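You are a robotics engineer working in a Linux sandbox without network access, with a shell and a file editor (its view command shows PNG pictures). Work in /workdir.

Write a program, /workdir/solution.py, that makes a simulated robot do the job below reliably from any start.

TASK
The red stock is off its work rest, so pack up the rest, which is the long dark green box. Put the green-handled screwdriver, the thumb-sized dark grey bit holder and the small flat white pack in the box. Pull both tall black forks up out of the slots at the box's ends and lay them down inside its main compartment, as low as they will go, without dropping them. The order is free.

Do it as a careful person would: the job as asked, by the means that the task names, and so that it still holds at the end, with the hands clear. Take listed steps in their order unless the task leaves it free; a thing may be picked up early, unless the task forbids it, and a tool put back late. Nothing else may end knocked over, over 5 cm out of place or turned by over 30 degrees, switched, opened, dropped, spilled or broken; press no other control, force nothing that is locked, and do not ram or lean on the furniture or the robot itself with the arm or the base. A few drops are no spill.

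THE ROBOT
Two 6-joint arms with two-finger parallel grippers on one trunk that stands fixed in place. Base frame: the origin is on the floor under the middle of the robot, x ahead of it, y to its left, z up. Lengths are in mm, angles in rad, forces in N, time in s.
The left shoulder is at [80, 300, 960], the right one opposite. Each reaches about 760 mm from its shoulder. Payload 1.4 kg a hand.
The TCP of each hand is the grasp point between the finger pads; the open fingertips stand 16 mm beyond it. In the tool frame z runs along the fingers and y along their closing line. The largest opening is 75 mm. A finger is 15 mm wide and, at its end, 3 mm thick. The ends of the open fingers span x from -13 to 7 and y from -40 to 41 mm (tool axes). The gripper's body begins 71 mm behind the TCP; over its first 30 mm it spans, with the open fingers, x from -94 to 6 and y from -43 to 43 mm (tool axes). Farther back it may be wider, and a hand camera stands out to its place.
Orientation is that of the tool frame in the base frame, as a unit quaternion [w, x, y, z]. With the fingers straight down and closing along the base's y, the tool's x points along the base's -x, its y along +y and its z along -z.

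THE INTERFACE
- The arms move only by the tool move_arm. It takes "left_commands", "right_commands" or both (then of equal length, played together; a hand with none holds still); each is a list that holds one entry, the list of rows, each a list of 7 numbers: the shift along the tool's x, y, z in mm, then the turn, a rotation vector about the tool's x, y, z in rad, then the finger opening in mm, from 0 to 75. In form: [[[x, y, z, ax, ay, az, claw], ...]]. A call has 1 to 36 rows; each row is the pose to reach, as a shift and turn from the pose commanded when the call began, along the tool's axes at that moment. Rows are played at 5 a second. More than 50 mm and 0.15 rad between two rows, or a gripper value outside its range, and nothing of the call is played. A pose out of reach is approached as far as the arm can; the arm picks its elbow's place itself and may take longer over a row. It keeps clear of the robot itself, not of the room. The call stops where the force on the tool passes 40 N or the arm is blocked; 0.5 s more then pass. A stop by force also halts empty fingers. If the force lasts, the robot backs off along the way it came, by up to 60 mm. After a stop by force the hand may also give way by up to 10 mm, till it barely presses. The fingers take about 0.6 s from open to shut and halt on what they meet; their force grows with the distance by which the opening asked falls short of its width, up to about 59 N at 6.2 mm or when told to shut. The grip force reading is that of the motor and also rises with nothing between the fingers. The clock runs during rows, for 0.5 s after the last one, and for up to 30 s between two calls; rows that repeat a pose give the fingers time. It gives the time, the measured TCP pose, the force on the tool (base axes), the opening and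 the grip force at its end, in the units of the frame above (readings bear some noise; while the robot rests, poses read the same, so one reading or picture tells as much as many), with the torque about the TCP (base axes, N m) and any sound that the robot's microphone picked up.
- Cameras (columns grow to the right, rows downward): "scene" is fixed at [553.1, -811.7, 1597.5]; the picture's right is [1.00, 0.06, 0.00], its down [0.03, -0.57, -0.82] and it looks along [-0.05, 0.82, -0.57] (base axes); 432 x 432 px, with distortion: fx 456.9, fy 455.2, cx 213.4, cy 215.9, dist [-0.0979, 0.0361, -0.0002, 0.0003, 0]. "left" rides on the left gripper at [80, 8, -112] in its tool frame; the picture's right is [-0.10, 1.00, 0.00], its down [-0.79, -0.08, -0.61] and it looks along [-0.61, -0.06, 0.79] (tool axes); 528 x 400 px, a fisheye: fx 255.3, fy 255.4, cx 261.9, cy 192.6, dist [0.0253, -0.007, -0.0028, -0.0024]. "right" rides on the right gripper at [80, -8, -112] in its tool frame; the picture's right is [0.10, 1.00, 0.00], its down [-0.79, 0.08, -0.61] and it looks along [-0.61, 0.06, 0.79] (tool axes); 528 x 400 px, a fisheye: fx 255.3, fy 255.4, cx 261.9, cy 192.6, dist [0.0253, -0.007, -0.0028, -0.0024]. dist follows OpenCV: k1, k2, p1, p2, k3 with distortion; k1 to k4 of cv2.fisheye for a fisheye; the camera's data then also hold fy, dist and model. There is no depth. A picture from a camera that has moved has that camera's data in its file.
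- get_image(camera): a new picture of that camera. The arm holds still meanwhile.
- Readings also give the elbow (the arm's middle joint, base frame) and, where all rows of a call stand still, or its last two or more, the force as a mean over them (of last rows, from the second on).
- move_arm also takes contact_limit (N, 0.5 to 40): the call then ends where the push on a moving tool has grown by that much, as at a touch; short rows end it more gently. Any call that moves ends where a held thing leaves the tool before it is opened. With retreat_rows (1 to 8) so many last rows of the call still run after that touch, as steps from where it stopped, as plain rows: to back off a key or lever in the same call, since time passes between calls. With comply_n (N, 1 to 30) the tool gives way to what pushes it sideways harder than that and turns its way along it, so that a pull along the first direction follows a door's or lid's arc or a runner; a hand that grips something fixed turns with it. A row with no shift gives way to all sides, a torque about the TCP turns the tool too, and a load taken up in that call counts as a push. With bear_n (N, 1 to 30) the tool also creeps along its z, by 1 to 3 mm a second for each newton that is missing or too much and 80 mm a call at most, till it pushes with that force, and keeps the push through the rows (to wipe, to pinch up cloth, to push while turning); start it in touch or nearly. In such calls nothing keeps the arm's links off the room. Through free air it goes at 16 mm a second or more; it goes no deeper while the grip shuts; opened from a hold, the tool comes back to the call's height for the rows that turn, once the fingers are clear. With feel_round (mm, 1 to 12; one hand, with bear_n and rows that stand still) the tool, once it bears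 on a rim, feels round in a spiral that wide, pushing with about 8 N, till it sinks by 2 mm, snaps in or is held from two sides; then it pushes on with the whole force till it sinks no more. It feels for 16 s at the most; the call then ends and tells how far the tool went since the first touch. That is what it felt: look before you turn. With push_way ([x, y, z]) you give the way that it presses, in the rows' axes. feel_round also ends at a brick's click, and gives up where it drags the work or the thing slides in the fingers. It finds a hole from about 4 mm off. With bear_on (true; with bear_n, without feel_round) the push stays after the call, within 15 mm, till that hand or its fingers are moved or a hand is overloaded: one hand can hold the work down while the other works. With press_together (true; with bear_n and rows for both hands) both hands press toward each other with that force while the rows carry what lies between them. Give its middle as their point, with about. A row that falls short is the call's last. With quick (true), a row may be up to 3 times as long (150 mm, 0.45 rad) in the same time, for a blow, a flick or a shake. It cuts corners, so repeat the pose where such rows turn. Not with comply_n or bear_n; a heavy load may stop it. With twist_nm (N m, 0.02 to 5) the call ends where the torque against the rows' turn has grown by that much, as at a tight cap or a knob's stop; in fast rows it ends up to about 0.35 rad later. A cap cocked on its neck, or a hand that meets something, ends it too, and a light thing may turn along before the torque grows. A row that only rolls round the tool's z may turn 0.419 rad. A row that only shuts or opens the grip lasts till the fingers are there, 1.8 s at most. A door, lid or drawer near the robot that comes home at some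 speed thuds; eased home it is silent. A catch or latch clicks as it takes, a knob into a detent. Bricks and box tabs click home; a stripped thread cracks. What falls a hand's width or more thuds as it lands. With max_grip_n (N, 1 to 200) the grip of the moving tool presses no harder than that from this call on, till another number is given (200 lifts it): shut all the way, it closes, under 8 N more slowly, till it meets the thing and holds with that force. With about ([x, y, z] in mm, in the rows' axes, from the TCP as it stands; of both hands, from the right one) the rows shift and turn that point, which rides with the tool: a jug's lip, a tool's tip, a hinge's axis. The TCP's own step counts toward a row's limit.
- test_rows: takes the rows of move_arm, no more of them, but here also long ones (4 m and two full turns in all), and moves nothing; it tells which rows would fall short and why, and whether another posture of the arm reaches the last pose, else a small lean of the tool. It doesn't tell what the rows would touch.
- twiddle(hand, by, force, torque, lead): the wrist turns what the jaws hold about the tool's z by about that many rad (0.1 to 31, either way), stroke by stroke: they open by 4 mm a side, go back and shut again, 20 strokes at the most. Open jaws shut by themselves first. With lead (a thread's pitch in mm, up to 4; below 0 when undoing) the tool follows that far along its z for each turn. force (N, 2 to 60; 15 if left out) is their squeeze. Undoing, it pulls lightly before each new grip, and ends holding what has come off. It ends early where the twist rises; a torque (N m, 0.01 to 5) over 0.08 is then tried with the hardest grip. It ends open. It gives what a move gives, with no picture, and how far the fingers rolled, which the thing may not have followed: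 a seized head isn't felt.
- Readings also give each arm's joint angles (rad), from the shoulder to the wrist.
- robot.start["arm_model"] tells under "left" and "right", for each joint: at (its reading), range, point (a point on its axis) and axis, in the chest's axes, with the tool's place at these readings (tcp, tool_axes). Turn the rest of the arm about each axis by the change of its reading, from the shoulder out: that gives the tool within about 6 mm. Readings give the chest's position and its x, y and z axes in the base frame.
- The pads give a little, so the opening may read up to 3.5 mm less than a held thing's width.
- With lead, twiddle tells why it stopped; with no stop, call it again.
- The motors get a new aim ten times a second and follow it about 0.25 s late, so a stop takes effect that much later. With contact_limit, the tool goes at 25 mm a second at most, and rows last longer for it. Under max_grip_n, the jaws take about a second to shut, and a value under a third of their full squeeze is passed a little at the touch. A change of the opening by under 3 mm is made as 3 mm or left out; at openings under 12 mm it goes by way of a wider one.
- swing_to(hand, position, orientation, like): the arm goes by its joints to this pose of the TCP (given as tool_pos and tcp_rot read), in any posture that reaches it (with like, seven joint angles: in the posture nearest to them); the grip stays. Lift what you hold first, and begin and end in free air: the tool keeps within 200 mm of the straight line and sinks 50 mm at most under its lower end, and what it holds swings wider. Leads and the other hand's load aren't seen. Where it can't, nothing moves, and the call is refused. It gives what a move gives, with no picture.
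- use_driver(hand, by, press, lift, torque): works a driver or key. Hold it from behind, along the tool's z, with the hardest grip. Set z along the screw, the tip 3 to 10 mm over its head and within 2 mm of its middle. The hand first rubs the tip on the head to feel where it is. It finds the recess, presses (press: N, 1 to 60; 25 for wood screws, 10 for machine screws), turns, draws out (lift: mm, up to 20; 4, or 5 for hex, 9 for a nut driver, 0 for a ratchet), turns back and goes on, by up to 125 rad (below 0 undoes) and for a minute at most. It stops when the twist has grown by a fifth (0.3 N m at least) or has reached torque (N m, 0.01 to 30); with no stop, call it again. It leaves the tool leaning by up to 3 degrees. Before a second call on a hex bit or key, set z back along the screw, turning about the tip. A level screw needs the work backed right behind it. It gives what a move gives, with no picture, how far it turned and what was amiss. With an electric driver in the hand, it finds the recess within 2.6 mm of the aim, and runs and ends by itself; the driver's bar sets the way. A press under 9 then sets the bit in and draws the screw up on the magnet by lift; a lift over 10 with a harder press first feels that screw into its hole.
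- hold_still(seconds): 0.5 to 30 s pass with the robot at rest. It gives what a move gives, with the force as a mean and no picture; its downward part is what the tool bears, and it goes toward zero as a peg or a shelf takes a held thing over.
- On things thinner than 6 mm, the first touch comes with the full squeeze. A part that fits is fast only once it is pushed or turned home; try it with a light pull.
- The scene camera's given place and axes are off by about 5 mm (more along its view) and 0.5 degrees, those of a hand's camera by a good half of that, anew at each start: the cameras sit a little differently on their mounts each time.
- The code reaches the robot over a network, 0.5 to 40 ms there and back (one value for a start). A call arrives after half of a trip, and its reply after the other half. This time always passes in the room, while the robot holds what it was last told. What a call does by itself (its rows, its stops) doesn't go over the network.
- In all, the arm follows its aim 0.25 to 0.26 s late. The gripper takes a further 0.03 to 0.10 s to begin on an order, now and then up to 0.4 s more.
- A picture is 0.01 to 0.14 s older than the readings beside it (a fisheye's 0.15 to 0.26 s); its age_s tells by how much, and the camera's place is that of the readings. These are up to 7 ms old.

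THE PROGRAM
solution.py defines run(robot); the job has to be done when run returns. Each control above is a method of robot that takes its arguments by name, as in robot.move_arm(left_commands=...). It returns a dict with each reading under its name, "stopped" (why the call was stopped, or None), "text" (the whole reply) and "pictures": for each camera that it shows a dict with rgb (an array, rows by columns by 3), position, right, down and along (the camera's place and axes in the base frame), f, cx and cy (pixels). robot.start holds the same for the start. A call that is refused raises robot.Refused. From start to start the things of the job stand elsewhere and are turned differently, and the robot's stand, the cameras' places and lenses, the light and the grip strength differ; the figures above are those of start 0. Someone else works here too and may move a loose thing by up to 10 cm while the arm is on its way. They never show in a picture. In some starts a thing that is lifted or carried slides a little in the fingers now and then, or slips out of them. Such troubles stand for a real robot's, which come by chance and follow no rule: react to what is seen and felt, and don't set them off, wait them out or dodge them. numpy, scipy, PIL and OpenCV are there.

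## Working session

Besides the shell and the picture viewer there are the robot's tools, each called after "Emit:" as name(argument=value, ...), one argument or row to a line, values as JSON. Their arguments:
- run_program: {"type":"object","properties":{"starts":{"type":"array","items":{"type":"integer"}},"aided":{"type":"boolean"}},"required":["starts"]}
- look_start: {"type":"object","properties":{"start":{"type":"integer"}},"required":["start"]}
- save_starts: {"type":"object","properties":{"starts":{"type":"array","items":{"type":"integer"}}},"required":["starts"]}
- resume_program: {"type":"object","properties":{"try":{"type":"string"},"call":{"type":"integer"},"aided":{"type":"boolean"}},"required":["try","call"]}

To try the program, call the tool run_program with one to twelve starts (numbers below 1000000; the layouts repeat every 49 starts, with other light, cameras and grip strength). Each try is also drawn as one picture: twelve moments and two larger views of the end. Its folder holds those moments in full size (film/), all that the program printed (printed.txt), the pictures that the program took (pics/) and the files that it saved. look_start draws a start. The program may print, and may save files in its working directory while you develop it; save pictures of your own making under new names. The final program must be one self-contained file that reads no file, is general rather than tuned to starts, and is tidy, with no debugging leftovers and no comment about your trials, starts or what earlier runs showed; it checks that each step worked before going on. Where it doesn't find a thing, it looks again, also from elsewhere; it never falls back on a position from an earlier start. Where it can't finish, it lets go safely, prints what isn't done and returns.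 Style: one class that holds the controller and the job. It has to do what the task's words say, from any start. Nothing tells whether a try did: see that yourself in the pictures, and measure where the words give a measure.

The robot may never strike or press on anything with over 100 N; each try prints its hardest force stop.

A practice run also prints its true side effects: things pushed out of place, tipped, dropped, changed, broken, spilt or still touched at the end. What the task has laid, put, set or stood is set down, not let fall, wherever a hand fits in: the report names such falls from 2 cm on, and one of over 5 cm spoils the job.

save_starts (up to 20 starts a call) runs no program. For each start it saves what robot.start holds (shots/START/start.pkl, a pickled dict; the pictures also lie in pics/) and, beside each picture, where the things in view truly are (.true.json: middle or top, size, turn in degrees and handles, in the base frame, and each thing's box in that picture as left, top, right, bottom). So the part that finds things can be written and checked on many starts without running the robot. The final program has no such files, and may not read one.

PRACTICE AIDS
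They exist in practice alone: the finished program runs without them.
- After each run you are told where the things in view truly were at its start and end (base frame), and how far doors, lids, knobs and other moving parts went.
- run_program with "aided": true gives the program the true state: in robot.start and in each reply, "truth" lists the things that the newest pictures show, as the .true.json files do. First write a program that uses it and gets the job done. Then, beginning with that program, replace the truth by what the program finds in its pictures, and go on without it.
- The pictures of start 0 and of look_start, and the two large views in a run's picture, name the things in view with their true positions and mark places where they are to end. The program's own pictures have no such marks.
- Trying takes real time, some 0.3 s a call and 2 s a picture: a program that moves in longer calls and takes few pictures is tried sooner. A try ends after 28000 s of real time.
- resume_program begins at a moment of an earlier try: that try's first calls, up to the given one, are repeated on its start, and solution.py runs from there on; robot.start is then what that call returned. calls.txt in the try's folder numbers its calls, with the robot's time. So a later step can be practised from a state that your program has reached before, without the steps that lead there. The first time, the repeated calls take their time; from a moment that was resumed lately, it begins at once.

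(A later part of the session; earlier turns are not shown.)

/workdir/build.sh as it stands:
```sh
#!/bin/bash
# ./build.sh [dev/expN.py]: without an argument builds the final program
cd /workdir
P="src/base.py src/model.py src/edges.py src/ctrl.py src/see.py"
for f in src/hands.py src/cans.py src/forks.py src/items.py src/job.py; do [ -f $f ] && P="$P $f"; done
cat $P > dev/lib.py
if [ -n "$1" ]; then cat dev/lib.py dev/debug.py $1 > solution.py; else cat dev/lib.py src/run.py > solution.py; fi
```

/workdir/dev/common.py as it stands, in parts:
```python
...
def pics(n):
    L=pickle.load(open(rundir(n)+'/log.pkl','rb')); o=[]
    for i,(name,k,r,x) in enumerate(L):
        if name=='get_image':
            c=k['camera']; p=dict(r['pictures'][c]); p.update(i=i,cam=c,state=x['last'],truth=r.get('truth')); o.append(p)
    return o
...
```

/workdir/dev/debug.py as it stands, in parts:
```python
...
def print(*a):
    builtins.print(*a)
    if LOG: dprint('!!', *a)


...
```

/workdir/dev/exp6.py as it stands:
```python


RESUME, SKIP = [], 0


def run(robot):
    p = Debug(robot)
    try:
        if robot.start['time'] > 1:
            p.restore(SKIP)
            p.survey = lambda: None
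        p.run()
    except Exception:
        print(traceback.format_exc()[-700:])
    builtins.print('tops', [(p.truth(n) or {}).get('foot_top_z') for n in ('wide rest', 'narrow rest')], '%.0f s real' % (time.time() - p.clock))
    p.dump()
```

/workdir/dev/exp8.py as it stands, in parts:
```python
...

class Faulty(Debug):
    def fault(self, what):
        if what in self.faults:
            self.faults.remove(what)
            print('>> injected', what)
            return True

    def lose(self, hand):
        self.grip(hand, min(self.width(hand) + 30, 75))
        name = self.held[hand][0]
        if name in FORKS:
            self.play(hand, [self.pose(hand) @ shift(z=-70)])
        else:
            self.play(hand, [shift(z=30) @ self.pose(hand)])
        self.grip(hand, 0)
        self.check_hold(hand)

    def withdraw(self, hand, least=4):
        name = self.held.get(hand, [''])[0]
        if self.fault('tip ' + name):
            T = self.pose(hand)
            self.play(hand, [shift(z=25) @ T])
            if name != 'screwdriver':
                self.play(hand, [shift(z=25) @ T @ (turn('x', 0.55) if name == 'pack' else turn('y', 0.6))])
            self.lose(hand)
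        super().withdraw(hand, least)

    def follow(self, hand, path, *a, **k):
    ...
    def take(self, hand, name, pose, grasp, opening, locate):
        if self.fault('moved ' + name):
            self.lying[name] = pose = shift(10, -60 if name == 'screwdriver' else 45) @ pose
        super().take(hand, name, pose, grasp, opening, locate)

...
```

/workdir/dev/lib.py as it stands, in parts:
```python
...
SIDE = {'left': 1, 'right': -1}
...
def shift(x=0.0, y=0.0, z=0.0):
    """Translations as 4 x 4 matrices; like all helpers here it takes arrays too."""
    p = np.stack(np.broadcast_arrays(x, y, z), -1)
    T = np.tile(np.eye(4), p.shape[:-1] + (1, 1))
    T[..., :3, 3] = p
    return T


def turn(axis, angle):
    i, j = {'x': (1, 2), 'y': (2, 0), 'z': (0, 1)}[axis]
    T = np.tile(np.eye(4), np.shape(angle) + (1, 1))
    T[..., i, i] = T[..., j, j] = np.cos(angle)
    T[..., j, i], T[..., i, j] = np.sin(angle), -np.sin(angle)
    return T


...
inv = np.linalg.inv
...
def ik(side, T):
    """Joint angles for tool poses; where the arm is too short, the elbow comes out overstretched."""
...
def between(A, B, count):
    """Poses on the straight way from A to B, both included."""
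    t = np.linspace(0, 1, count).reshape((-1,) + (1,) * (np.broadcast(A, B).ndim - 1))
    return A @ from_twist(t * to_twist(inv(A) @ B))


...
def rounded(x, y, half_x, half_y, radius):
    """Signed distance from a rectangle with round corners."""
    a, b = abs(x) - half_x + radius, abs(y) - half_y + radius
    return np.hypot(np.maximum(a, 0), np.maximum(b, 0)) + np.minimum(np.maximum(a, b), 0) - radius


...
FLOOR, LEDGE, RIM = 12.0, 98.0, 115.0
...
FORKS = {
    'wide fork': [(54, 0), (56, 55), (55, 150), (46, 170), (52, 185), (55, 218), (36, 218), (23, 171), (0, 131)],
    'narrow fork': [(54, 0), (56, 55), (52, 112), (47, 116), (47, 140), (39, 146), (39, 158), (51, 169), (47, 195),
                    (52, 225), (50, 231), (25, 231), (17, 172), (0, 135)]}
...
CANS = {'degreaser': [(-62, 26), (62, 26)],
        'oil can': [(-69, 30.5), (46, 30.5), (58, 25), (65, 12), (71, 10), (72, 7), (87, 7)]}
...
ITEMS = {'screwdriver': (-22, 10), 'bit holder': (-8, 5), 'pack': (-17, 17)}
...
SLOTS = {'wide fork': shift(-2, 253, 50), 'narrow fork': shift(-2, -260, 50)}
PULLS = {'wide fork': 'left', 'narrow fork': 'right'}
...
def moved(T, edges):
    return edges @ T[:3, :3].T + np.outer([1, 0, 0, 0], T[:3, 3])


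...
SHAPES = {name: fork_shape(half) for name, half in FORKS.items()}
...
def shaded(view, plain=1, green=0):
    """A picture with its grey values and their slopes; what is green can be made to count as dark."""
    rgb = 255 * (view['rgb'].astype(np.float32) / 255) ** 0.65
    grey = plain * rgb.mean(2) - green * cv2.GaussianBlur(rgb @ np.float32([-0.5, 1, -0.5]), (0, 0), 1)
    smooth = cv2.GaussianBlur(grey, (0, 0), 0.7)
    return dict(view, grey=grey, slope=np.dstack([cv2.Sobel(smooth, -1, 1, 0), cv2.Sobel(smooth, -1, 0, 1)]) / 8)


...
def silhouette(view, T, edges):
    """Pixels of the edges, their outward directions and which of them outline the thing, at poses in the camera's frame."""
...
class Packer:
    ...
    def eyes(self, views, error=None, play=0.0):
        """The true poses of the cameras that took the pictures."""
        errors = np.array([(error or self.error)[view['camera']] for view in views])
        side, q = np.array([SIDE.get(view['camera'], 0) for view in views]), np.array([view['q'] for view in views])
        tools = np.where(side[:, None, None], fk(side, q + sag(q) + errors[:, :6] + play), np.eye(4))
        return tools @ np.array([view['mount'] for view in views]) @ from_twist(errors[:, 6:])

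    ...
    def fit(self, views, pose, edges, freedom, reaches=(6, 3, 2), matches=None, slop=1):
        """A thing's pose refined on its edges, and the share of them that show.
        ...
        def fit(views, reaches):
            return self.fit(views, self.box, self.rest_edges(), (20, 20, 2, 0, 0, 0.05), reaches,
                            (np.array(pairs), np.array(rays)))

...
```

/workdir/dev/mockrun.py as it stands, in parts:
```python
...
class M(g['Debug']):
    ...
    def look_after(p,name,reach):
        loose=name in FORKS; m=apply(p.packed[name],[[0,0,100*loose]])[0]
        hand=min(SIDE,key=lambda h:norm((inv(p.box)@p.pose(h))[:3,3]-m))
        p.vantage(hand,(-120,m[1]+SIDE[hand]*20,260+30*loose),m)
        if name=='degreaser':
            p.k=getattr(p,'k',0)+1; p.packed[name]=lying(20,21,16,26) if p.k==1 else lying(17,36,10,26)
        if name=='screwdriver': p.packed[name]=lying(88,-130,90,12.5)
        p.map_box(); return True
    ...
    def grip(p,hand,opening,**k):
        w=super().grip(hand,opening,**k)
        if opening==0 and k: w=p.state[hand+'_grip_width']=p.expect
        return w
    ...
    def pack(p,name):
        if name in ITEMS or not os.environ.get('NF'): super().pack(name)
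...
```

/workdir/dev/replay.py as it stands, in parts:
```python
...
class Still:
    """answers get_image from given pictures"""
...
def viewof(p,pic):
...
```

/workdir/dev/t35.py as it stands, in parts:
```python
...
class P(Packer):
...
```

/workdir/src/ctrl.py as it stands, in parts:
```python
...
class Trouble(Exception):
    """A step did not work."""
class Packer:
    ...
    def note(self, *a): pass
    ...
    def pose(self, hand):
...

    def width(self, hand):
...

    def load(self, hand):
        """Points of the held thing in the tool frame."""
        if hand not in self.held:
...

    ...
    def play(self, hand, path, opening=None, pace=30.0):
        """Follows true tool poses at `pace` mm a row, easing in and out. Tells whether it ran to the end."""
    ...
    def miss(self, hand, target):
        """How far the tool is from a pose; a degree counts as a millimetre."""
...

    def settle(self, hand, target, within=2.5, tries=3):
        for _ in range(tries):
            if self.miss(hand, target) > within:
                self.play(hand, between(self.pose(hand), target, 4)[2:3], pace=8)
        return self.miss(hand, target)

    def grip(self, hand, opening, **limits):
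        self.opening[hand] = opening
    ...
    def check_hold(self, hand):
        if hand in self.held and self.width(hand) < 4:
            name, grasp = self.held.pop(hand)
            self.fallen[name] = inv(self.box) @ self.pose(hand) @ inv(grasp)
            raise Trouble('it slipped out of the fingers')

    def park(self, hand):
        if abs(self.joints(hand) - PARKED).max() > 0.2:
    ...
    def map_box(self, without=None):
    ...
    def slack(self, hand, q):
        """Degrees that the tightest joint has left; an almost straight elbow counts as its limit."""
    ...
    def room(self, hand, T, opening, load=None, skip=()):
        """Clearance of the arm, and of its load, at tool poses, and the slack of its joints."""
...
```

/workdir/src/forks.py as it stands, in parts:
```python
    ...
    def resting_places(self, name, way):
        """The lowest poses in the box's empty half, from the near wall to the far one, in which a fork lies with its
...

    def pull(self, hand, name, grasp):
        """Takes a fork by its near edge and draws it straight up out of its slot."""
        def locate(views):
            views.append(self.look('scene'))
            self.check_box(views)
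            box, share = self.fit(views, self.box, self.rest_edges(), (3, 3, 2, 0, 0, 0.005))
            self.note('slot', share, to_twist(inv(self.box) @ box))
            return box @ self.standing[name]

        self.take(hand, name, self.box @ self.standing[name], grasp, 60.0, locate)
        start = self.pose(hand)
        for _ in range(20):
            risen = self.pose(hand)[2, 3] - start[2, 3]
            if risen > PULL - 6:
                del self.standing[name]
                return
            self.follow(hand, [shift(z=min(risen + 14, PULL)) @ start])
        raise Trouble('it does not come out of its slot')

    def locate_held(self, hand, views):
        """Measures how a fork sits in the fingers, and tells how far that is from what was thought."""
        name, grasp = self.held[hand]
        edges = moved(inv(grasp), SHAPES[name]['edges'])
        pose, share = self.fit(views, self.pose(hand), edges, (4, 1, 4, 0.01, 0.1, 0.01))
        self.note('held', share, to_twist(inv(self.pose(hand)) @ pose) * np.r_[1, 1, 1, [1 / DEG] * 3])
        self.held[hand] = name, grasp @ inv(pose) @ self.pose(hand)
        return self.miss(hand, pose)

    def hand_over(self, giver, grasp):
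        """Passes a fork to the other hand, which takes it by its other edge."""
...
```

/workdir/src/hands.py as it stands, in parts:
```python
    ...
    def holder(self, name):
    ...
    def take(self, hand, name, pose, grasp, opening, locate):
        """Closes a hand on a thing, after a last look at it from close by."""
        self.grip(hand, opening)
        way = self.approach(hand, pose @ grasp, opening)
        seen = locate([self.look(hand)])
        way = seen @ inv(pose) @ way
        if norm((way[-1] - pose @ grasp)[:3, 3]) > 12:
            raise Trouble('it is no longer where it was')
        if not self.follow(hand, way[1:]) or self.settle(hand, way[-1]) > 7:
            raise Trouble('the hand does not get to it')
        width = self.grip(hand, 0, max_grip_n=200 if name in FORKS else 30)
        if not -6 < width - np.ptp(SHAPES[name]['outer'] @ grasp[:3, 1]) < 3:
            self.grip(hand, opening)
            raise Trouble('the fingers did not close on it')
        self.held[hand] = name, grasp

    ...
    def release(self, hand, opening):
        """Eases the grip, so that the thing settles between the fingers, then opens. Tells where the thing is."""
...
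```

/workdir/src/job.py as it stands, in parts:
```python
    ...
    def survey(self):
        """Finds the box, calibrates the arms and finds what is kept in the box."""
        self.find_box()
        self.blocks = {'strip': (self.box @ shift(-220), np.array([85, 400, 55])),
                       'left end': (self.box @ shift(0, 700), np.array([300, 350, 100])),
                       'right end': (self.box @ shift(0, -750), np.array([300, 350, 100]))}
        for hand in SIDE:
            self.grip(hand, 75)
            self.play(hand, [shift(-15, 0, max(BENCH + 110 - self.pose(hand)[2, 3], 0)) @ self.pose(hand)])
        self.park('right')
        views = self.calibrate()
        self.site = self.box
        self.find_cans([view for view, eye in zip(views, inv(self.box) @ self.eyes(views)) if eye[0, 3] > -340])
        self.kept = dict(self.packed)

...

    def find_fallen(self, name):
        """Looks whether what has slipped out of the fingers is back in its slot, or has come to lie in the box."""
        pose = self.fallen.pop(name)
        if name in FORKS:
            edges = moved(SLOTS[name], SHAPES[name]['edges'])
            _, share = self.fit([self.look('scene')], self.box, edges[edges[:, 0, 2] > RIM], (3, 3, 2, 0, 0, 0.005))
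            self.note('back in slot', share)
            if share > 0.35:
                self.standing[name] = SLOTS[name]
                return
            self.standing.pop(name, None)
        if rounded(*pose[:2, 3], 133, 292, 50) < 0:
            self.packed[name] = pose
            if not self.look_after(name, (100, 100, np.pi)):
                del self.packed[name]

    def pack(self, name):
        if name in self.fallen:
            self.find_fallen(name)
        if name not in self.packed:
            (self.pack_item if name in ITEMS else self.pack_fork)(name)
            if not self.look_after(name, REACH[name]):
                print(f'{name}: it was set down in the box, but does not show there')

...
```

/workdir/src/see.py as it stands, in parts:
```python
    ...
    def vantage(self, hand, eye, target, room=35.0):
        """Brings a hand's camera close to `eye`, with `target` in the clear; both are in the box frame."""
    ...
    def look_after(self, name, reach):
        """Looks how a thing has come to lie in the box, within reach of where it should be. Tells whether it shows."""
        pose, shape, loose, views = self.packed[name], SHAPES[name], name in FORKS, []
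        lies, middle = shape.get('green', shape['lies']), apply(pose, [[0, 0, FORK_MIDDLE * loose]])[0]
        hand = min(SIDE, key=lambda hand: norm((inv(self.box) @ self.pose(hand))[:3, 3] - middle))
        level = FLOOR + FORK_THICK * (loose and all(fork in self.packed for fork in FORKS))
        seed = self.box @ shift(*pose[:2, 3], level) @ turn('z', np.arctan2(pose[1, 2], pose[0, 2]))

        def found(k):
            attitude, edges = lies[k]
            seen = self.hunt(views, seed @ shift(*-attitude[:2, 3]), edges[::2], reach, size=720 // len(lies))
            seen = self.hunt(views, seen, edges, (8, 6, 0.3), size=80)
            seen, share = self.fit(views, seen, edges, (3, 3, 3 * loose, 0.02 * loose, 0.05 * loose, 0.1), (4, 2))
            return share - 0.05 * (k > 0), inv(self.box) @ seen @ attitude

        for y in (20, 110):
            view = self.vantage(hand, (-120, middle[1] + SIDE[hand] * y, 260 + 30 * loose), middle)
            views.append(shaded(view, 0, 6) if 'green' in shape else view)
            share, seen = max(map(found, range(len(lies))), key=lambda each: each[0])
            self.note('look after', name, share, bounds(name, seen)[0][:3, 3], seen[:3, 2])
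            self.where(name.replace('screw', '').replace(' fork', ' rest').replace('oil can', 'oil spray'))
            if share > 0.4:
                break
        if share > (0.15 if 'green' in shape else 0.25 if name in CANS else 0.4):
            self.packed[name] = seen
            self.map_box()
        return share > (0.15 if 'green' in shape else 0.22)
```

```bash
cd /workdir && cp -r src src_022 && python3 - <<'EOF'
import re
def sub(f,a,b):
    s=open(f).read(); assert s.count(a)==1,(f,a,s.count(a)); open(f,'w').write(s.replace(a,b))
sub('src/ctrl.py','''    def settle(self, hand, target, within=2.5, tries=3):
        for _ in range(tries):
            if self.miss(hand, target) > within:
                self.play(hand, between(self.pose(hand), target, 4)[2:3], pace=8)
        return self.miss(hand, target)
''','''    def settle(self, hand, target, within=2.5, tries=3):
        """Corrects what friction has left, asking less from try to try, and tells what remains."""
        for k in range(tries):
            if self.miss(hand, target) > within + k:
                self.play(hand, between(self.pose(hand), target, 4)[2:3], pace=8)
        return self.miss(hand, target)
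''')
sub('src/hands.py',"self.settle(hand, way[-1]) > 7:","self.settle(hand, way[-1], tries=5) > 7:")
sub('src/see.py','''        for y in (20, 110):
            view = self.vantage(hand, (-120, middle[1] + SIDE[hand] * y, 260 + 30 * loose), middle)
            views.append(shaded(view, 0, 6) if 'green' in shape else view)
            share, seen = max(map(found, range(len(lies))), key=lambda each: each[0])
''','''        share, seen = 0, pose
        for y in (20, 110):
            view = self.vantage(hand, (-120, middle[1] + SIDE[hand] * y, 260 + 30 * loose), middle)
            views.append(shaded(view, 0, 6) if 'green' in shape else view)
            share, seen = max((share, seen), *map(found, range(len(lies))), key=lambda each: each[0])
''')
sub('src/see.py','''        if share > (0.15 if 'green' in shape else 0.25 if name in CANS else 0.4):
            self.packed[name] = seen
            self.map_box()
        return share > (0.15 if 'green' in shape else 0.22)
''','''        shows = share > (0.15 if name in ITEMS else 0.22)
        if shows and (share > 0.4 or not loose):
            self.packed[name] = seen
        self.map_box()
        return shows
''')
EOF
sed -n 1,60p runs/022_start5/debug.txt | grep -v "^ *[0-9]" | head -5; grep -v "^ *[0-9]* *[0-9]*s" runs/022_start5/debug.txt | grep -n -A14 "injected slot" | cut -c1-200; grep -B14 -A22 "injected slot" runs/022_start5/debug.txt | cut -c1-180
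```

```text
   # box 0.478125 [614.3 -38.8 900.   -0.    0.    0. ]
   # cal 0.50371017023134 [629.9 -46.3 898.9  -0.    0.   -0. ] {'left': array([ 0.3,  0.6,  0.1,  0.4, -0.5, -2. , -0.6,  0.4, -3. ]), 'right': array([-1.9,  0.1,  1. ,  1.9, -2.5, -0.2,  2. ,  0.6,  2.5]), 'scene': array([0., 0., 0., 0., 0., 0., 0., 0., 0.])}
   # cans {'degreaser': (array([20.9, -0. , 38.6]), np.float64(-153.80503112401811)), 'oil can': (array([ -0.9, 113.4,  42.7]), np.float64(-93.14840796596727))}
   # tool left -7.846264588943921 [ 0.1 17.7  0.7  0.   8. ]
127:!! >> injected slot narrow fork
128-!! narrow fork: it slipped out of the fingers
129-   # back in slot 0.2
130-   # look after narrow fork 0.125 [-103.6 -199.7   49.9] [ 0.3 -1.   0. ]
131-   = narrow rest fork     [   0. -260.  165.] {'yaw': -89.0, 'tilt': 0, 'foot_top_z': [950.0, 1181.0]}
132-   # look after narrow fork 0.09316770186335403 [-187.4 -195.6   49.2] [ 0.3 -1.   0. ]
133-   = narrow rest fork     [   0. -260.  165.] {'yaw': -89.0, 'tilt': 0, 'foot_top_z': [950.0, 1181.0]}
134-!! narrow fork: it has fallen where it cannot be taken up
135-!! narrow fork: it has fallen where it cannot be taken up
136-!! narrow fork: it has fallen where it cannot be taken up
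137-!! narrow fork: it has fallen where it cannot be taken up
138-!! narrow fork: it has fallen where it cannot be taken up
139-!! Not packed: narrow fork
549 1213s get_image {'camera': 'right'}
550 1214s get_image {'camera': 'scene'}
   # check box 0.4011627906976744 [-0.8  0.6  0.   0.  -0.  -0. ]
   # slot 0.4069767441860465 [-0.8  0.2  0.2  0.  -0.  -0. ]
551 1215s r n 4 at [ -86.9 -259.3  182.5] q [ -0.  -3. 125. -27.  91.   1.] F [-3.0, 0.2, 1.2] w 59.7 0.0  
552 1216s r n 4 at [ -76.8 -259.   173.5] q [ -0.  -0. 123. -27.  91.   1.] F [-4.1, 0.3, -0.9] w 59.7 0.0  
553 1217s r n 4 at [ -64.9 -260.2  172.9] q [ -0.   2. 120. -26.  91.   0.] F [-4.2, 0.2, -1.3] w 59.7 0.0  
554 1218s r n 4 at [ -53.3 -259.   164.4] q [ -0.   5. 117. -24.  90.   0.] F [-4.6, -0.4, -1.8] w 59.7 0.0  
555 1219s r n 3 at [ -44.2 -260.3  158.9] q [ -1.   8. 115. -23.  90.  -0.] F [-4.6, 1.1, -1.1] w 59.7 0.0  
556 1220s r n 4 at [ -35.9 -259.4  149.5] q [ -0.  10. 114. -24.  90.   0.] F [-4.8, -0.9, -1.4] w 59.7 0.1  
557 1222s r n 3 at [ -35.3 -261.4  150. ] q [ -0.  10. 113. -23.  91.   0.] F [-3.2, -0.4, 0.2] w 24.6 59.0  
558 1223s r n 4 at [ -34.7 -261.4  157.5] q [ -0.  10. 112. -21.  91.   0.] F [-0.7, -0.2, -6.1] w 24.6 59.3  
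559 1225s r n 4 at [ -34.3 -262.4  172.1] q [ -0.   9. 109. -18.  91.   0.] F [-0.1, -0.6, -3.6] w 24.6 59.0  
560 1226s r n 4 at [ -35.2 -261.   188.8] q [ -0.   8. 107. -14.  91.   0.] F [0.3, -0.2, -3.8] w 24.6 59.2  
!! >> injected slot narrow fork
561 1227s r n 3 at [ -33.7 -260.9  194.9] q [ -0.   8. 107. -16.  91.   0.] F [0.8, 0.1, -3.9] w 54.6 0.1  
562 1228s r n 5 at [-101.5 -260.3  226.9] q [ -0.  -8. 118. -14.  91.   0.] F [6.0, -0.6, 1.9] w 54.6 0.0  
563 1228s r n 3 at [-102.6 -259.3  222.9] q [ -0.  -8. 118. -13.  90.   0.] F [3.7, 0.3, 0.9] w 0.0 41.1  
!! narrow fork: it slipped out of the fingers
564 1229s get_image {'camera': 'scene'}
   # back in slot 0.2
565 1233s r n 18 at [ -52.3 -209.7  201.7] q [ 13.  33.  45.  66. 101. -70.] F [-6.0, -1.7, -3.9] w 0.0 41.1  
566 1234s hold_still {'seconds': 0.7}
567 1234s get_image {'camera': 'right'}
   # look after narrow fork 0.125 [-103.6 -199.7   49.9] [ 0.3 -1.   0. ]
   = narrow rest fork     [   0. -260.  165.] {'yaw': -89.0, 'tilt': 0, 'foot_top_z': [950.0, 1181.0]}
568 1238s r n 9 at [ -86.5 -246.6  265. ] q [ -9.  28.  37.  79.  46. -90.] F [-5.9, 4.0, -6.4] w 0.0 41.1  
569 1239s hold_still {'seconds': 0.7}
570 1240s get_image {'camera': 'right'}
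   # look after narrow fork 0.09316770186335403 [-187.4 -195.6   49.2] [ 0.3 -1.   0. ]
   = narrow rest fork     [   0. -260.  165.] {'yaw': -89.0, 'tilt': 0, 'foot_top_z': [950.0, 1181.0]}
!! narrow fork: it has fallen where it cannot be taken up
!! narrow fork: it has fallen where it cannot be taken up
!! narrow fork: it has fallen where it cannot be taken up
!! narrow fork: it has fallen where it cannot be taken up
!! narrow fork: it has fallen where it cannot be taken up
571 1290s r n 22 at [-375.4 -348.6  261.9] q [-25. -25.  85.  80.  90.  -0.] F [1.3, 0.3, 2.2] w 0.0 41.1  
```

```bash
cd /workdir && ./build.sh dev/exp6.py && cat dev/t35.py && cat > dev/t80.py <<'EOF'
from t35 import *
for run in sys.argv[1:]:
    L=log(run); Q=pics(run)
    for pic in Q:
        own=L[pic['i']][3]['own']
        if not own['kept']: continue
        p=P(Still(L[0][2])); p.__dict__.update(own); v=viewof(p,pic); out=[]
        for name in FORKS:
            edges=moved(SLOTS[name],SHAPES[name]['edges']); edges=edges[edges[:,0,2]>RIM]
            n=silhouette(v,inv(p.eyes([v])[0])@p.box,edges)[2].sum()
            out.append('%s n%3d %.2f'%('STANDS' if name in own['standing'] else 'gone  ',n,p.fit([v],p.box,edges,(3,3,2,0,0,.005))[1]))
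        print(run,pic['i'],pic['cam'].ljust(5),(inv(p.box)@p.eyes([v])[0])[:3,3].round(),*out)
EOF
cd dev && OMP_NUM_THREADS=1 python3 t80.py 22:11 2>&1 | tail -60
```

```text
from replay import *
import sys
class P(Packer):
    def note(s,*a): print('    ',*a)
def setup(run,ids):
    L=log(run); Q={p['i']:p for p in pics(run)}
    p=P(Still(L[0][2])); p.__dict__.update(L[ids[-1]+1][3]['own']); p.map_box()
    return p,[viewof(p,Q[i]) for i in ids],Q
if __name__=='__main__':
  ims=[]
  for run,ids in (('14:14',(50,53,56)),('14:14',(201,205,209)),('14:11',(50,54,57))):
    p,views,Q=setup(run,ids); print(run,ids,p.box[:3,3])
    print({t['name']:np.array(t['centre'])-p.box[:3,3] for t in Q[ids[0]]['truth'] if any(k in t['name'] for k in ('hex driver','bit holder','patch pack'))})
    others=[]; im=[None]*3
    for name in STOWING:
        t=time.time(); pose=p.find_item(name,views,others); print(name,None if pose is None else twist(inv(p.box)@pose),'%.1fs'%(time.time()-t))
        if pose is not None:
            others.append(bounds(name,pose))
            a,e=max(SHAPES[name]['lies'],key=lambda l:l[0][2,:3]@pose[2,:3])
            im=[overlay(p,v,pose@inv(a),e,2,i) for v,i in zip(views,im)]
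    ims+=[i[:800] for i in im[1:]]
  save('a',cv2.resize(sheet(ims,2),None,fx=.7,fy=.7,interpolation=cv2.INTER_AREA))
22:11 57 right [-109.   58.  230.] STANDS n  0 0.00 STANDS n  0 0.00
22:11 85 right [-164.  124.  266.] STANDS n  0 0.00 STANDS n  0 0.00
22:11 89 right [ -11. -176.  116.] STANDS n 35 0.53 STANDS n  0 0.00
22:11 119 right [-136.   -4.  253.] STANDS n  0 0.00 STANDS n  0 0.00
22:11 123 right [ -22. -176.  129.] STANDS n 30 0.50 STANDS n  0 0.00
22:11 151 right [-147.   25.  257.] STANDS n  0 0.00 STANDS n  0 0.00
22:11 155 right [ -25. -176.  133.] STANDS n 30 0.69 STANDS n  0 0.00
22:11 183 right [-129.   -4.  250.] STANDS n  0 0.00 STANDS n  0 0.00
22:11 187 right [ -17. -177.  119.] STANDS n 20 0.00 STANDS n  0 0.00
22:11 215 right [-136.    4.  277.] STANDS n  0 0.00 STANDS n  2 0.00
22:11 218 right [-294. -284.  271.] STANDS n  0 0.00 STANDS n  0 0.00
22:11 221 right [-287. -147.  260.] STANDS n  0 0.00 STANDS n 24 0.00
22:11 224 right [-288.   -6.  269.] STANDS n  0 0.00 STANDS n 27 0.54
22:11 228 left  [-285.  134.  281.] STANDS n 63 0.51 STANDS n  0 0.00
22:11 230 scene [ 29. 620. 896.] STANDS n 88 0.44 STANDS n117 0.30
22:11 234 right [-230.  149.  266.] STANDS n  0 0.00 STANDS n  0 0.00
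22:11 270 right [-126. -129.  277.] STANDS n  0 0.00 STANDS n  0 0.00
22:11 273 right [-120. -191.  269.] STANDS n 26 0.54 STANDS n  0 0.00
22:11 277 right [-285. -236.  264.] STANDS n  0 0.00 STANDS n  8 0.00
22:11 280 right [-283. -105.  263.] STANDS n  0 0.00 STANDS n 56 0.24
22:11 283 right [-281.   35.  263.] STANDS n  0 0.00 STANDS n  3 0.00
22:11 287 left  [-279.  176.  273.] STANDS n  0 0.00 STANDS n  0 0.00
22:11 289 scene [ 29. 620. 896.] STANDS n 88 0.50 STANDS n117 0.32
22:11 293 left  [-444.  110.  159.] STANDS n  4 0.00 STANDS n 87 0.60
22:11 318 left  [-227.  178.  174.] STANDS n 65 0.33 STANDS n 87 0.46
22:11 319 scene [ 29. 620. 896.] STANDS n 88 0.39 STANDS n117 0.34
22:11 343 left  [-138.  184.  301.] STANDS n  0 0.00 STANDS n 42 0.37
22:11 346 left  [-116.  267.  286.] STANDS n  3 0.00 STANDS n 93 0.41
22:11 351 right [-280. -267.  155.] STANDS n 29 0.48 STANDS n  0 0.00
22:11 380 right [-206.   36.  162.] STANDS n 73 0.52 STANDS n  3 0.00
22:11 381 scene [ 29. 620. 896.] STANDS n 88 0.48 STANDS n117 0.30
22:11 404 right [-171.   52.  294.] STANDS n 35 0.47 STANDS n  0 0.00
22:11 409 left  [-228.  264.  132.] STANDS n 73 0.59 STANDS n 13 0.77
22:11 410 scene [ 29. 620. 896.] STANDS n 86 0.44 STANDS n117 0.32
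22:11 425 left  [-174.  265.  188.] gone   n 46 0.00 STANDS n  0 0.00
22:11 426 scene [ 29. 620. 896.] gone   n 55 0.44 STANDS n117 0.31
22:11 431 right [  -1. -174.  222.] gone   n 56 0.00 STANDS n  0 0.00
22:11 447 right [  28. -126.  201.] gone   n 73 0.00 STANDS n  0 0.00
22:11 448 scene [ 29. 620. 896.] gone   n 88 0.18 STANDS n 90 0.31
22:11 451 right [-128. -244.  240.] gone   n  0 0.00 STANDS n  9 0.00
22:11 452 scene [ 29. 620. 896.] gone   n 88 0.22 STANDS n107 0.29
22:11 478 right [-118. -129.  307.] gone   n 60 0.17 STANDS n  0 0.00
22:11 481 right [-123. -223.  300.] gone   n  5 0.00 STANDS n  0 0.00
22:11 485 right [-212. -266.  129.] gone   n  4 0.00 STANDS n 81 0.42
22:11 486 scene [ 29. 620. 896.] gone   n 88 0.25 STANDS n117 0.27
22:11 501 right [-157. -266.  180.] gone   n  0 0.00 gone   n 45 0.00
22:11 502 scene [ 29. 620. 896.] gone   n 88 0.19 gone   n 78 0.22
22:11 504 right [-156. -266.  181.] gone   n  0 0.00 gone   n 45 0.00
22:11 505 scene [ 29. 620. 896.] gone   n 88 0.27 gone   n 78 0.17
22:11 507 right [-156. -266.  181.] gone   n  0 0.00 gone   n 46 0.00
22:11 508 scene [ 29. 620. 896.] gone   n 88 0.23 gone   n 78 0.14
22:11 510 right [-156. -266.  182.] gone   n  0 0.00 gone   n 46 0.00
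22:11 511 scene [ 29. 620. 896.] gone   n 88 0.24 gone   n 80 0.16
22:11 513 right [-156. -266.  182.] gone   n  0 0.00 gone   n 45 0.00
22:11 514 scene [ 29. 620. 896.] gone   n 88 0.27 gone   n 80 0.22
22:11 516 right [-156. -266.  182.] gone   n  0 0.00 gone   n 45 0.00
22:11 517 scene [ 29. 620. 896.] gone   n 88 0.25 gone   n 78 0.14
```

```bash
cd /workdir && python3 - <<'EOF'
def sub(f,a,b):
    s=open(f).read(); assert s.count(a)==1,(f,a,s.count(a)); open(f,'w').write(s.replace(a,b))
sub('src/ctrl.py','''            self.fallen[name] = inv(self.box) @ self.pose(hand) @ inv(grasp)
''','''            self.fallen[name] = inv(self.box) @ self.pose(hand) @ inv(grasp)
            if name in FORKS:
                self.standing[name] = SLOTS[name]  # until it is seen not to have dropped back
''')
sub('src/hands.py','''        self.held[hand] = name, grasp

''','''        self.held[hand] = name, grasp
        self.fallen.pop(name, None)

''')
sub('src/job.py','''        for hand in SIDE:
            if self.held.get(hand, [None])[0] in CANS:
                self.release(hand, 75)
            if self.room(hand, self.pose(hand), self.width(hand), self.load(hand))[0] < 15:
                self.withdraw(hand, 2)
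''','''        for hand in sorted(SIDE, key=lambda hand: hand in self.held):
            name = self.held.get(hand, [None])[0]
            self.blocks.pop(name, None)
            if name in CANS:
                self.release(hand, 75)
            if self.room(hand, self.pose(hand), self.width(hand), self.load(hand))[0] < 15:
                self.withdraw(hand, 2)
            if hand not in self.held:
                self.park(hand)
                self.grip(hand, 75)
''')
s=open('src/job.py').read()
a=s.index('    def find_fallen'); b=s.index('    def pack(self')
s=s[:a]+'''    def find_fallen(self, name):
        """Looks whether what has slipped out of the fingers is back in its slot, or has come to lie in the box."""
        pose, reach = self.fallen[name], (100, 100, np.pi)
        guesses = [pose] if rounded(*pose[:2, 3], 133, 292, 50) < 0 else []
        if name in FORKS:
            if self.in_slot(name):
                return
            self.standing.pop(name, None)
            guesses = [rests[costs.argmin()] for rests, costs in (self.resting_places(name, way) for way in (1, -1))]
            reach = 40, 60, 0.3
        for guess in guesses:
            self.packed[name] = guess
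            if self.look_after(name, reach):
                return
            del self.packed[name]
            self.map_box()

'''+s[b:]
open('src/job.py','w').write(s)
sub('src/forks.py','''    def pull(self, hand, name, grasp):''','''    def in_slot(self, name):
        """Whether a fork shows in its slot."""
        self.standing[name], y = SLOTS[name], SLOTS[name][1, 3]
        edges = moved(SLOTS[name], SHAPES[name]['edges'])
        view = self.vantage(PULLS[name], (-240, y, 180), (0, y, 190))
        _, share = self.fit([view], self.box, edges[edges[:, 0, 2] > RIM], (3, 3, 2, 0, 0, 0.005))
        self.note('back in slot', share)
        return share > 0.25

    def pull(self, hand, name, grasp):''')
sub('src/job.py',"            self.standing.pop(name, None)\n","            del self.standing[name]\n")
sub('dev/exp8.py','''            self.play(hand, [shift(z=25) @ T])
            if name != 'screwdriver':
                self.play(hand, [shift(z=25) @ T @ (turn('x', 0.55) if name == 'pack' else turn('y', 0.6))])
''','''            if name != 'screwdriver':
                goals = [shift(-15, 0, 35) @ T @ turn(a, s) for a in ('x' if name == 'pack' else 'xy') for s in (0.65, -0.65)]
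                goal = max(goals, key=lambda G: min(self.slack(hand, ik(SIDE[hand], G)), self.room(hand, G, 50.0, skip=['strip'])[0] - 5))
                self.play(hand, [shift(-10, 0, 25) @ T, goal])
''')
sub('dev/exp8.py',"self.play(hand, [shift(z=30) @ self.pose(hand)])","self.play(hand, [self.pose(hand) @ shift(z=-35)])")
s=open('dev/exp8.py').read()
s=s[:s.index('FAULTS')]+'''FAULTS = {(680, 110): {'tip bit holder', 'slot narrow fork'},
          (630, -40): {'tip pack', 'slot wide fork', 'inbox narrow fork', 'inbox bit holder'},
          (680, -90): {'inbox pack', 'take wide fork'},
          (680, 160): {'tip bit holder', 'inbox wide fork'},
          (680, 10): set()}
'''+s[s.index('\n\nclass Faulty'):]
s=s.replace('''        super().take(hand, name, pose''','''        if self.holder(name) and self.fault('take ' + name):
            def locate(views):
                raise Trouble('injected')
        super().take(hand, name, pose''')
open('dev/exp8.py','w').write(s)
EOF
./build.sh dev/exp6.py && cd dev && time OMP_NUM_THREADS=1 python3 mockrun.py 11 2>&1 | grep -v "^   #" | tail; cd .. && ./build.sh dev/exp8.py && python3 -c "import solution"
```

```text
START 11
All is packed.
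tops [[950.0, 1168.0], [950.0, 1181.0]] 147 s real
147s
real	2m29.031s
user	2m21.535s
sys	0m6.267s
```

Emit:
run_program(
  starts=[8,10,15,1],
  aided=true,
)

```text
start 8: the program ran to its end; ended at 1115 s after 529 calls; force stops 0; side effects: none; picture: runs/023_start8/film.png
truly, at the start (base frame, mm): green hex driver middle [421.0, 286.0, 911.0], turned -90.0 degrees; green range box middle [680.0, 110.0, 957.0], turned -90.0 degrees; grey bit holder middle [516.0, 46.0, 926.0], turned -129.0 degrees; white patch pack middle [416.0, -112.0, 925.0], turned 84.0 degrees; narrow rest fork middle [678.0, -150.0, 1065.0], turned -90.0 degrees; wide rest fork middle [678.0, 363.0, 1059.0], turned -90.0 degrees; yellow rag middle [490.0, 565.0, 946.0], its own corners [[479.0, 496.0, 933.0], [476.0, 615.0, 902.0], [509.0, 614.0, 901.0], [538.0, 538.0, 972.0]], 42% lying open; top tool unit drawer middle [612.0, 515.0, 779.0], slid to 0.0 (shut 0.0, open 475.0); job card middle [672.0, 680.0, 900.0], its own corners [[631.0, 741.0, 900.0], [637.0, 615.0, 900.0], [713.0, 619.0, 900.0], [707.0, 745.0, 900.0]], 100% lying open; right counter cupboard door middle [414.0, -382.0, 511.0], turned to 0.0 degrees (shut 0.0, open 108.0); steel parts tray middle [700.0, -370.0, 909.0], turned -94.0 degrees; second tool unit drawer middle [612.0, 515.0, 635.0], slid to 0.0 (shut 0.0, open 475.0)
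truly, at the end (base frame, mm): green hex driver middle [666.0, 28.0, 926.0], turned -152.0 degrees; green range box middle [680.0, 110.0, 957.0], turned -90.0 degrees; grey bit holder middle [635.0, 187.0, 923.0], turned -95.0 degrees; white patch pack middle [622.0, 239.0, 937.0], turned 87.0 degrees; narrow rest fork middle [714.0, -3.0, 968.0], turned -180.0 degrees; wide rest fork middle [729.0, -2.0, 938.0], turned 0.0 degrees; yellow rag middle [490.0, 565.0, 946.0], its own corners [[479.0, 496.0, 933.0], [476.0, 615.0, 902.0], [509.0, 614.0, 901.0], [538.0, 538.0, 972.0]], 42% lying open; bore solvent bottle middle [500.0, 550.0, 940.0], turned -90.0 degrees
truly, parts that move: top tool unit drawer slides from 0 (shut) to 475 (open) mm: 0 at the start, 0 to 0 on the way, 0 at the end; right counter cupboard door turns from 0 (shut) to 108 (open) degrees: 0 at the start, 0 to 0 on the way, 0 at the end; second tool unit drawer slides from 0 (shut) to 475 (open) mm: 0 at the start, 0 to 0 on the way, 0 at the end; oil spray button slides from 0 (shut) to 3 (open) mm: -0 at the start, -0 to -0 on the way, -0 at the end; left counter cupboard door turns from 0 (shut) to 108 (open) degrees: 0 at the start, 0 to 0 on the way, 0 at the end; ink pad lid turns from 0 (shut) to 150 (open) degrees: 150 at the start, 150 to 150 on the way, 150 at the end
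>> injected tip bit holder
bit holder: it slipped out of the fingers
bit holder: it is no longer where it was
>> injected slot narrow fork
narrow fork: it slipped out of the fingers
All is packed.
tops [[912.0, 964.0], [941.0, 994.0]] 1125 s real

start 10: the program ran to its end; ended at 1247 s after 547 calls; force stops 0; side effects: none; picture: runs/023_start10/film.png
truly, at the start (base frame, mm): green hex driver middle [371.0, 136.0, 911.0], turned -90.0 degrees; green range box middle [630.0, -40.0, 957.0], turned -90.0 degrees; grey bit holder middle [455.0, -49.0, 926.0], turned -94.0 degrees; white patch pack middle [358.0, -255.0, 925.0], turned -47.0 degrees; narrow rest fork middle [628.0, -300.0, 1065.0], turned -90.0 degrees; wide rest fork middle [628.0, 213.0, 1059.0], turned -90.0 degrees; yellow rag middle [440.0, 415.0, 946.0], its own corners [[429.0, 346.0, 933.0], [426.0, 465.0, 902.0], [459.0, 464.0, 901.0], [488.0, 388.0, 972.0]], 42% lying open; bore solvent bottle middle [450.0, 400.0, 940.0], turned -90.0 degrees; top tool unit drawer middle [562.0, 365.0, 779.0], slid to 0.0 (shut 0.0, open 475.0); gun oil spray can middle [634.0, 76.0, 942.0], turned -3.0 degrees; job card middle [622.0, 530.0, 900.0], its own corners [[581.0, 591.0, 900.0], [587.0, 465.0, 900.0], [663.0, 469.0, 900.0], [657.0, 595.0, 900.0]], 100% lying open; steel parts tray middle [650.0, -520.0, 909.0], turned -94.0 degrees
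truly, at the end (base frame, mm): green hex driver middle [725.0, -149.0, 923.0], turned -179.0 degrees; green range box middle [630.0, -40.0, 957.0], turned -90.0 degrees; grey bit holder middle [572.0, 66.0, 938.0], turned -97.0 degrees; white patch pack middle [370.0, -290.0, 907.0], turned 126.0 degrees; narrow rest fork middle [648.0, -150.0, 949.0], turned -78.0 degrees; wide rest fork middle [658.0, -150.0, 924.0], turned 90.0 degrees; yellow rag middle [440.0, 415.0, 946.0], its own corners [[429.0, 346.0, 933.0], [426.0, 465.0, 902.0], [459.0, 464.0, 901.0], [488.0, 388.0, 972.0]], 42% lying open; bore solvent bottle middle [450.0, 400.0, 940.0], turned -90.0 degrees
truly, parts that move: top tool unit drawer slides from 0 (shut) to 475 (open) mm: 0 at the start, 0 to 0 on the way, 0 at the end; oil spray button slides from 0 (shut) to 3 (open) mm: -0 at the start, -0 to -0 on the way, -0 at the end; second tool unit drawer slides from 0 (shut) to 475 (open) mm: 0 at the start, 0 to 0 on the way, 0 at the end; left counter cupboard door turns from 0 (shut) to 108 (open) degrees: 0 at the start, 0 to 0 on the way, 0 at the end
>> injected inbox bit holder
bit holder: it slipped out of the fingers
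>> injected tip pack
pack: it slipped out of the fingers
pack: 76.00000001490315 is not a number from 0 to 75
pack: 76.00000001473822 is not a number from 0 to 75
pack: 76.00000001496144 is not a number from 0 to 75
pack: 76.00000001484965 is not a number from 0 to 75
pack: 76.00000001490831 is not a number from 0 to 75
>> injected slot wide fork
wide fork: it slipped out of the fingers
>> injected inbox narrow fork
narrow fork: it slipped out of the fingers
Not packed: pack
tops [[912.0, 937.0], [937.0, 962.0]] 1273 s real

start 15: the program ran to its end; ended at 1028 s after 474 calls; force stops 0; side effects: none; picture: runs/023_start15/film.png
truly, at the start (base frame, mm): green hex driver middle [421.0, 86.0, 911.0], turned -90.0 degrees; green range box middle [680.0, -90.0, 957.0], turned -90.0 degrees; grey bit holder middle [387.0, -106.0, 926.0], turned 102.0 degrees; white patch pack middle [417.0, -164.0, 925.0], turned -61.0 degrees; narrow rest fork middle [678.0, -350.0, 1065.0], turned -90.0 degrees; wide rest fork middle [678.0, 163.0, 1059.0], turned -90.0 degrees; yellow rag middle [490.0, 365.0, 946.0], its own corners [[479.0, 296.0, 933.0], [476.0, 415.0, 902.0], [509.0, 414.0, 901.0], [538.0, 338.0, 972.0]], 42% lying open; bore solvent bottle middle [500.0, 350.0, 940.0], turned -90.0 degrees; top tool unit drawer middle [612.0, 315.0, 779.0], slid to 0.0 (shut 0.0, open 475.0); second tool unit drawer middle [612.0, 315.0, 635.0], slid to 0.0 (shut 0.0, open 475.0); left counter cupboard door middle [414.0, -186.0, 511.0], turned to 0.0 degrees (shut 0.0, open 108.0); job card middle [672.0, 480.0, 900.0], its own corners [[631.0, 541.0, 900.0], [637.0, 415.0, 900.0], [713.0, 419.0, 900.0], [707.0, 545.0, 900.0]], 100% lying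 open; white degreaser can middle [698.0, -93.0, 938.0], turned -64.0 degrees
truly, at the end (base frame, mm): green hex driver middle [775.0, -238.0, 923.0], turned 179.0 degrees; green range box middle [680.0, -90.0, 957.0], turned -90.0 degrees; grey bit holder middle [629.0, 55.0, 938.0], turned 162.0 degrees; white patch pack middle [626.0, -20.0, 937.0], turned -82.0 degrees; narrow rest fork middle [706.0, -165.0, 963.0], turned 106.0 degrees; wide rest fork middle [690.0, -205.0, 924.0], turned 113.0 degrees; yellow rag middle [490.0, 365.0, 946.0], its own corners [[479.0, 296.0, 933.0], [476.0, 415.0, 902.0], [509.0, 414.0, 901.0], [538.0, 338.0, 972.0]], 42% lying open
truly, parts that move: top tool unit drawer slides from 0 (shut) to 475 (open) mm: 0 at the start, 0 to 0 on the way, 0 at the end; second tool unit drawer slides from 0 (shut) to 475 (open) mm: 0 at the start, 0 to 0 on the way, 0 at the end; left counter cupboard door turns from 0 (shut) to 108 (open) degrees: 0 at the start, 0 to 0 on the way, 0 at the end; oil spray button slides from 0 (shut) to 3 (open) mm: -0 at the start, -0 to -0 on the way, -0 at the end; ink pad lid turns from 0 (shut) to 150 (open) degrees: 150 at the start, 150 to 150 on the way, 150 at the end
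making room: the right arm does not reach that far
making room: the right arm does not reach that far
making room: the right arm does not reach that far
>> injected inbox pack
pack: it slipped out of the fingers
>> injected take wide fork
wide fork: injected
All is packed.
tops [[912.0, 937.0], [936.0, 991.0]] 1084 s real

start 1: the program ran to its end; ended at 1021 s after 470 calls; force stops 0; side effects: none; picture: runs/023_start1/film.png
truly, at the start (base frame, mm): green hex driver middle [421.0, 336.0, 911.0], turned -90.0 degrees; green range box middle [680.0, 160.0, 957.0], turned -90.0 degrees; grey bit holder middle [452.0, 165.0, 926.0], turned 88.0 degrees; white patch pack middle [462.0, -62.0, 925.0], turned -24.0 degrees; narrow rest fork middle [678.0, -100.0, 1065.0], turned -90.0 degrees; wide rest fork middle [678.0, 413.0, 1059.0], turned -90.0 degrees; yellow rag middle [490.0, 615.0, 946.0], its own corners [[479.0, 546.0, 933.0], [476.0, 665.0, 902.0], [509.0, 664.0, 901.0], [538.0, 588.0, 972.0]], 42% lying open; bore solvent bottle middle [500.0, 600.0, 940.0], turned -90.0 degrees; top tool unit drawer middle [612.0, 565.0, 779.0], slid to 0.0 (shut 0.0, open 475.0); right counter cupboard door middle [414.0, -332.0, 511.0], turned to 0.0 degrees (shut 0.0, open 108.0); steel parts tray middle [700.0, -320.0, 909.0], turned -94.0 degrees; red rifle stock middle [559.0, -692.0, 923.0], turned -90.0 degrees; second tool unit drawer middle [612.0, 565.0, 635.0], slid to 0.0 (shut 0.0, open 475.0); barrelled rifle action middle [452.0, -797.0, 919.0], turned -90.0 degrees; job card middle [672.0, 730.0, 900.0], its own corners [[631.0, 791.0, 900.0], [637.0, 665.0, 900.0], [713.0, 669.0, 900.0], [707.0, 795.0, 900.0]], 100%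 lying open
truly, at the end (base frame, mm): green hex driver middle [771.0, 95.0, 923.0], turned -179.0 degrees; green range box middle [680.0, 160.0, 957.0], turned -90.0 degrees; grey bit holder middle [615.0, 299.0, 938.0], turned 58.0 degrees; white patch pack middle [616.0, 234.0, 937.0], turned 2.0 degrees; narrow rest fork middle [727.0, 50.0, 962.0], turned 151.0 degrees; wide rest fork middle [671.0, 48.0, 951.0], turned -29.0 degrees; yellow rag middle [490.0, 615.0, 946.0], its own corners [[479.0, 546.0, 933.0], [476.0, 665.0, 902.0], [509.0, 664.0, 901.0], [538.0, 588.0, 972.0]], 42% lying open; bore solvent bottle middle [500.0, 600.0, 940.0], turned -90.0 degrees; barrelled rifle action middle [452.0, -797.0, 919.0], turned -90.0 degrees
truly, parts that move: top tool unit drawer slides from 0 (shut) to 475 (open) mm: 0 at the start, 0 to 0 on the way, 0 at the end; right counter cupboard door turns from 0 (shut) to 108 (open) degrees: 0 at the start, 0 to 0 on the way, 0 at the end; second tool unit drawer slides from 0 (shut) to 475 (open) mm: 0 at the start, 0 to 0 on the way, 0 at the end; oil spray button slides from 0 (shut) to 3 (open) mm: -0 at the start, -0 to -0 on the way, -0 at the end; left counter cupboard door turns from 0 (shut) to 108 (open) degrees: 0 at the start, 0 to 0 on the way, 0 at the end
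making room: it is no longer where it was
making room: it is no longer where it was
making room: it is no longer where it was
making room: it is no longer where it was
>> injected tip bit holder
bit holder: it slipped out of the fingers
>> injected inbox wide fork
wide fork: it slipped out of the fingers
All is packed.
tops [[912.0, 991.0], [919.0, 1005.0]] 1019 s real
```

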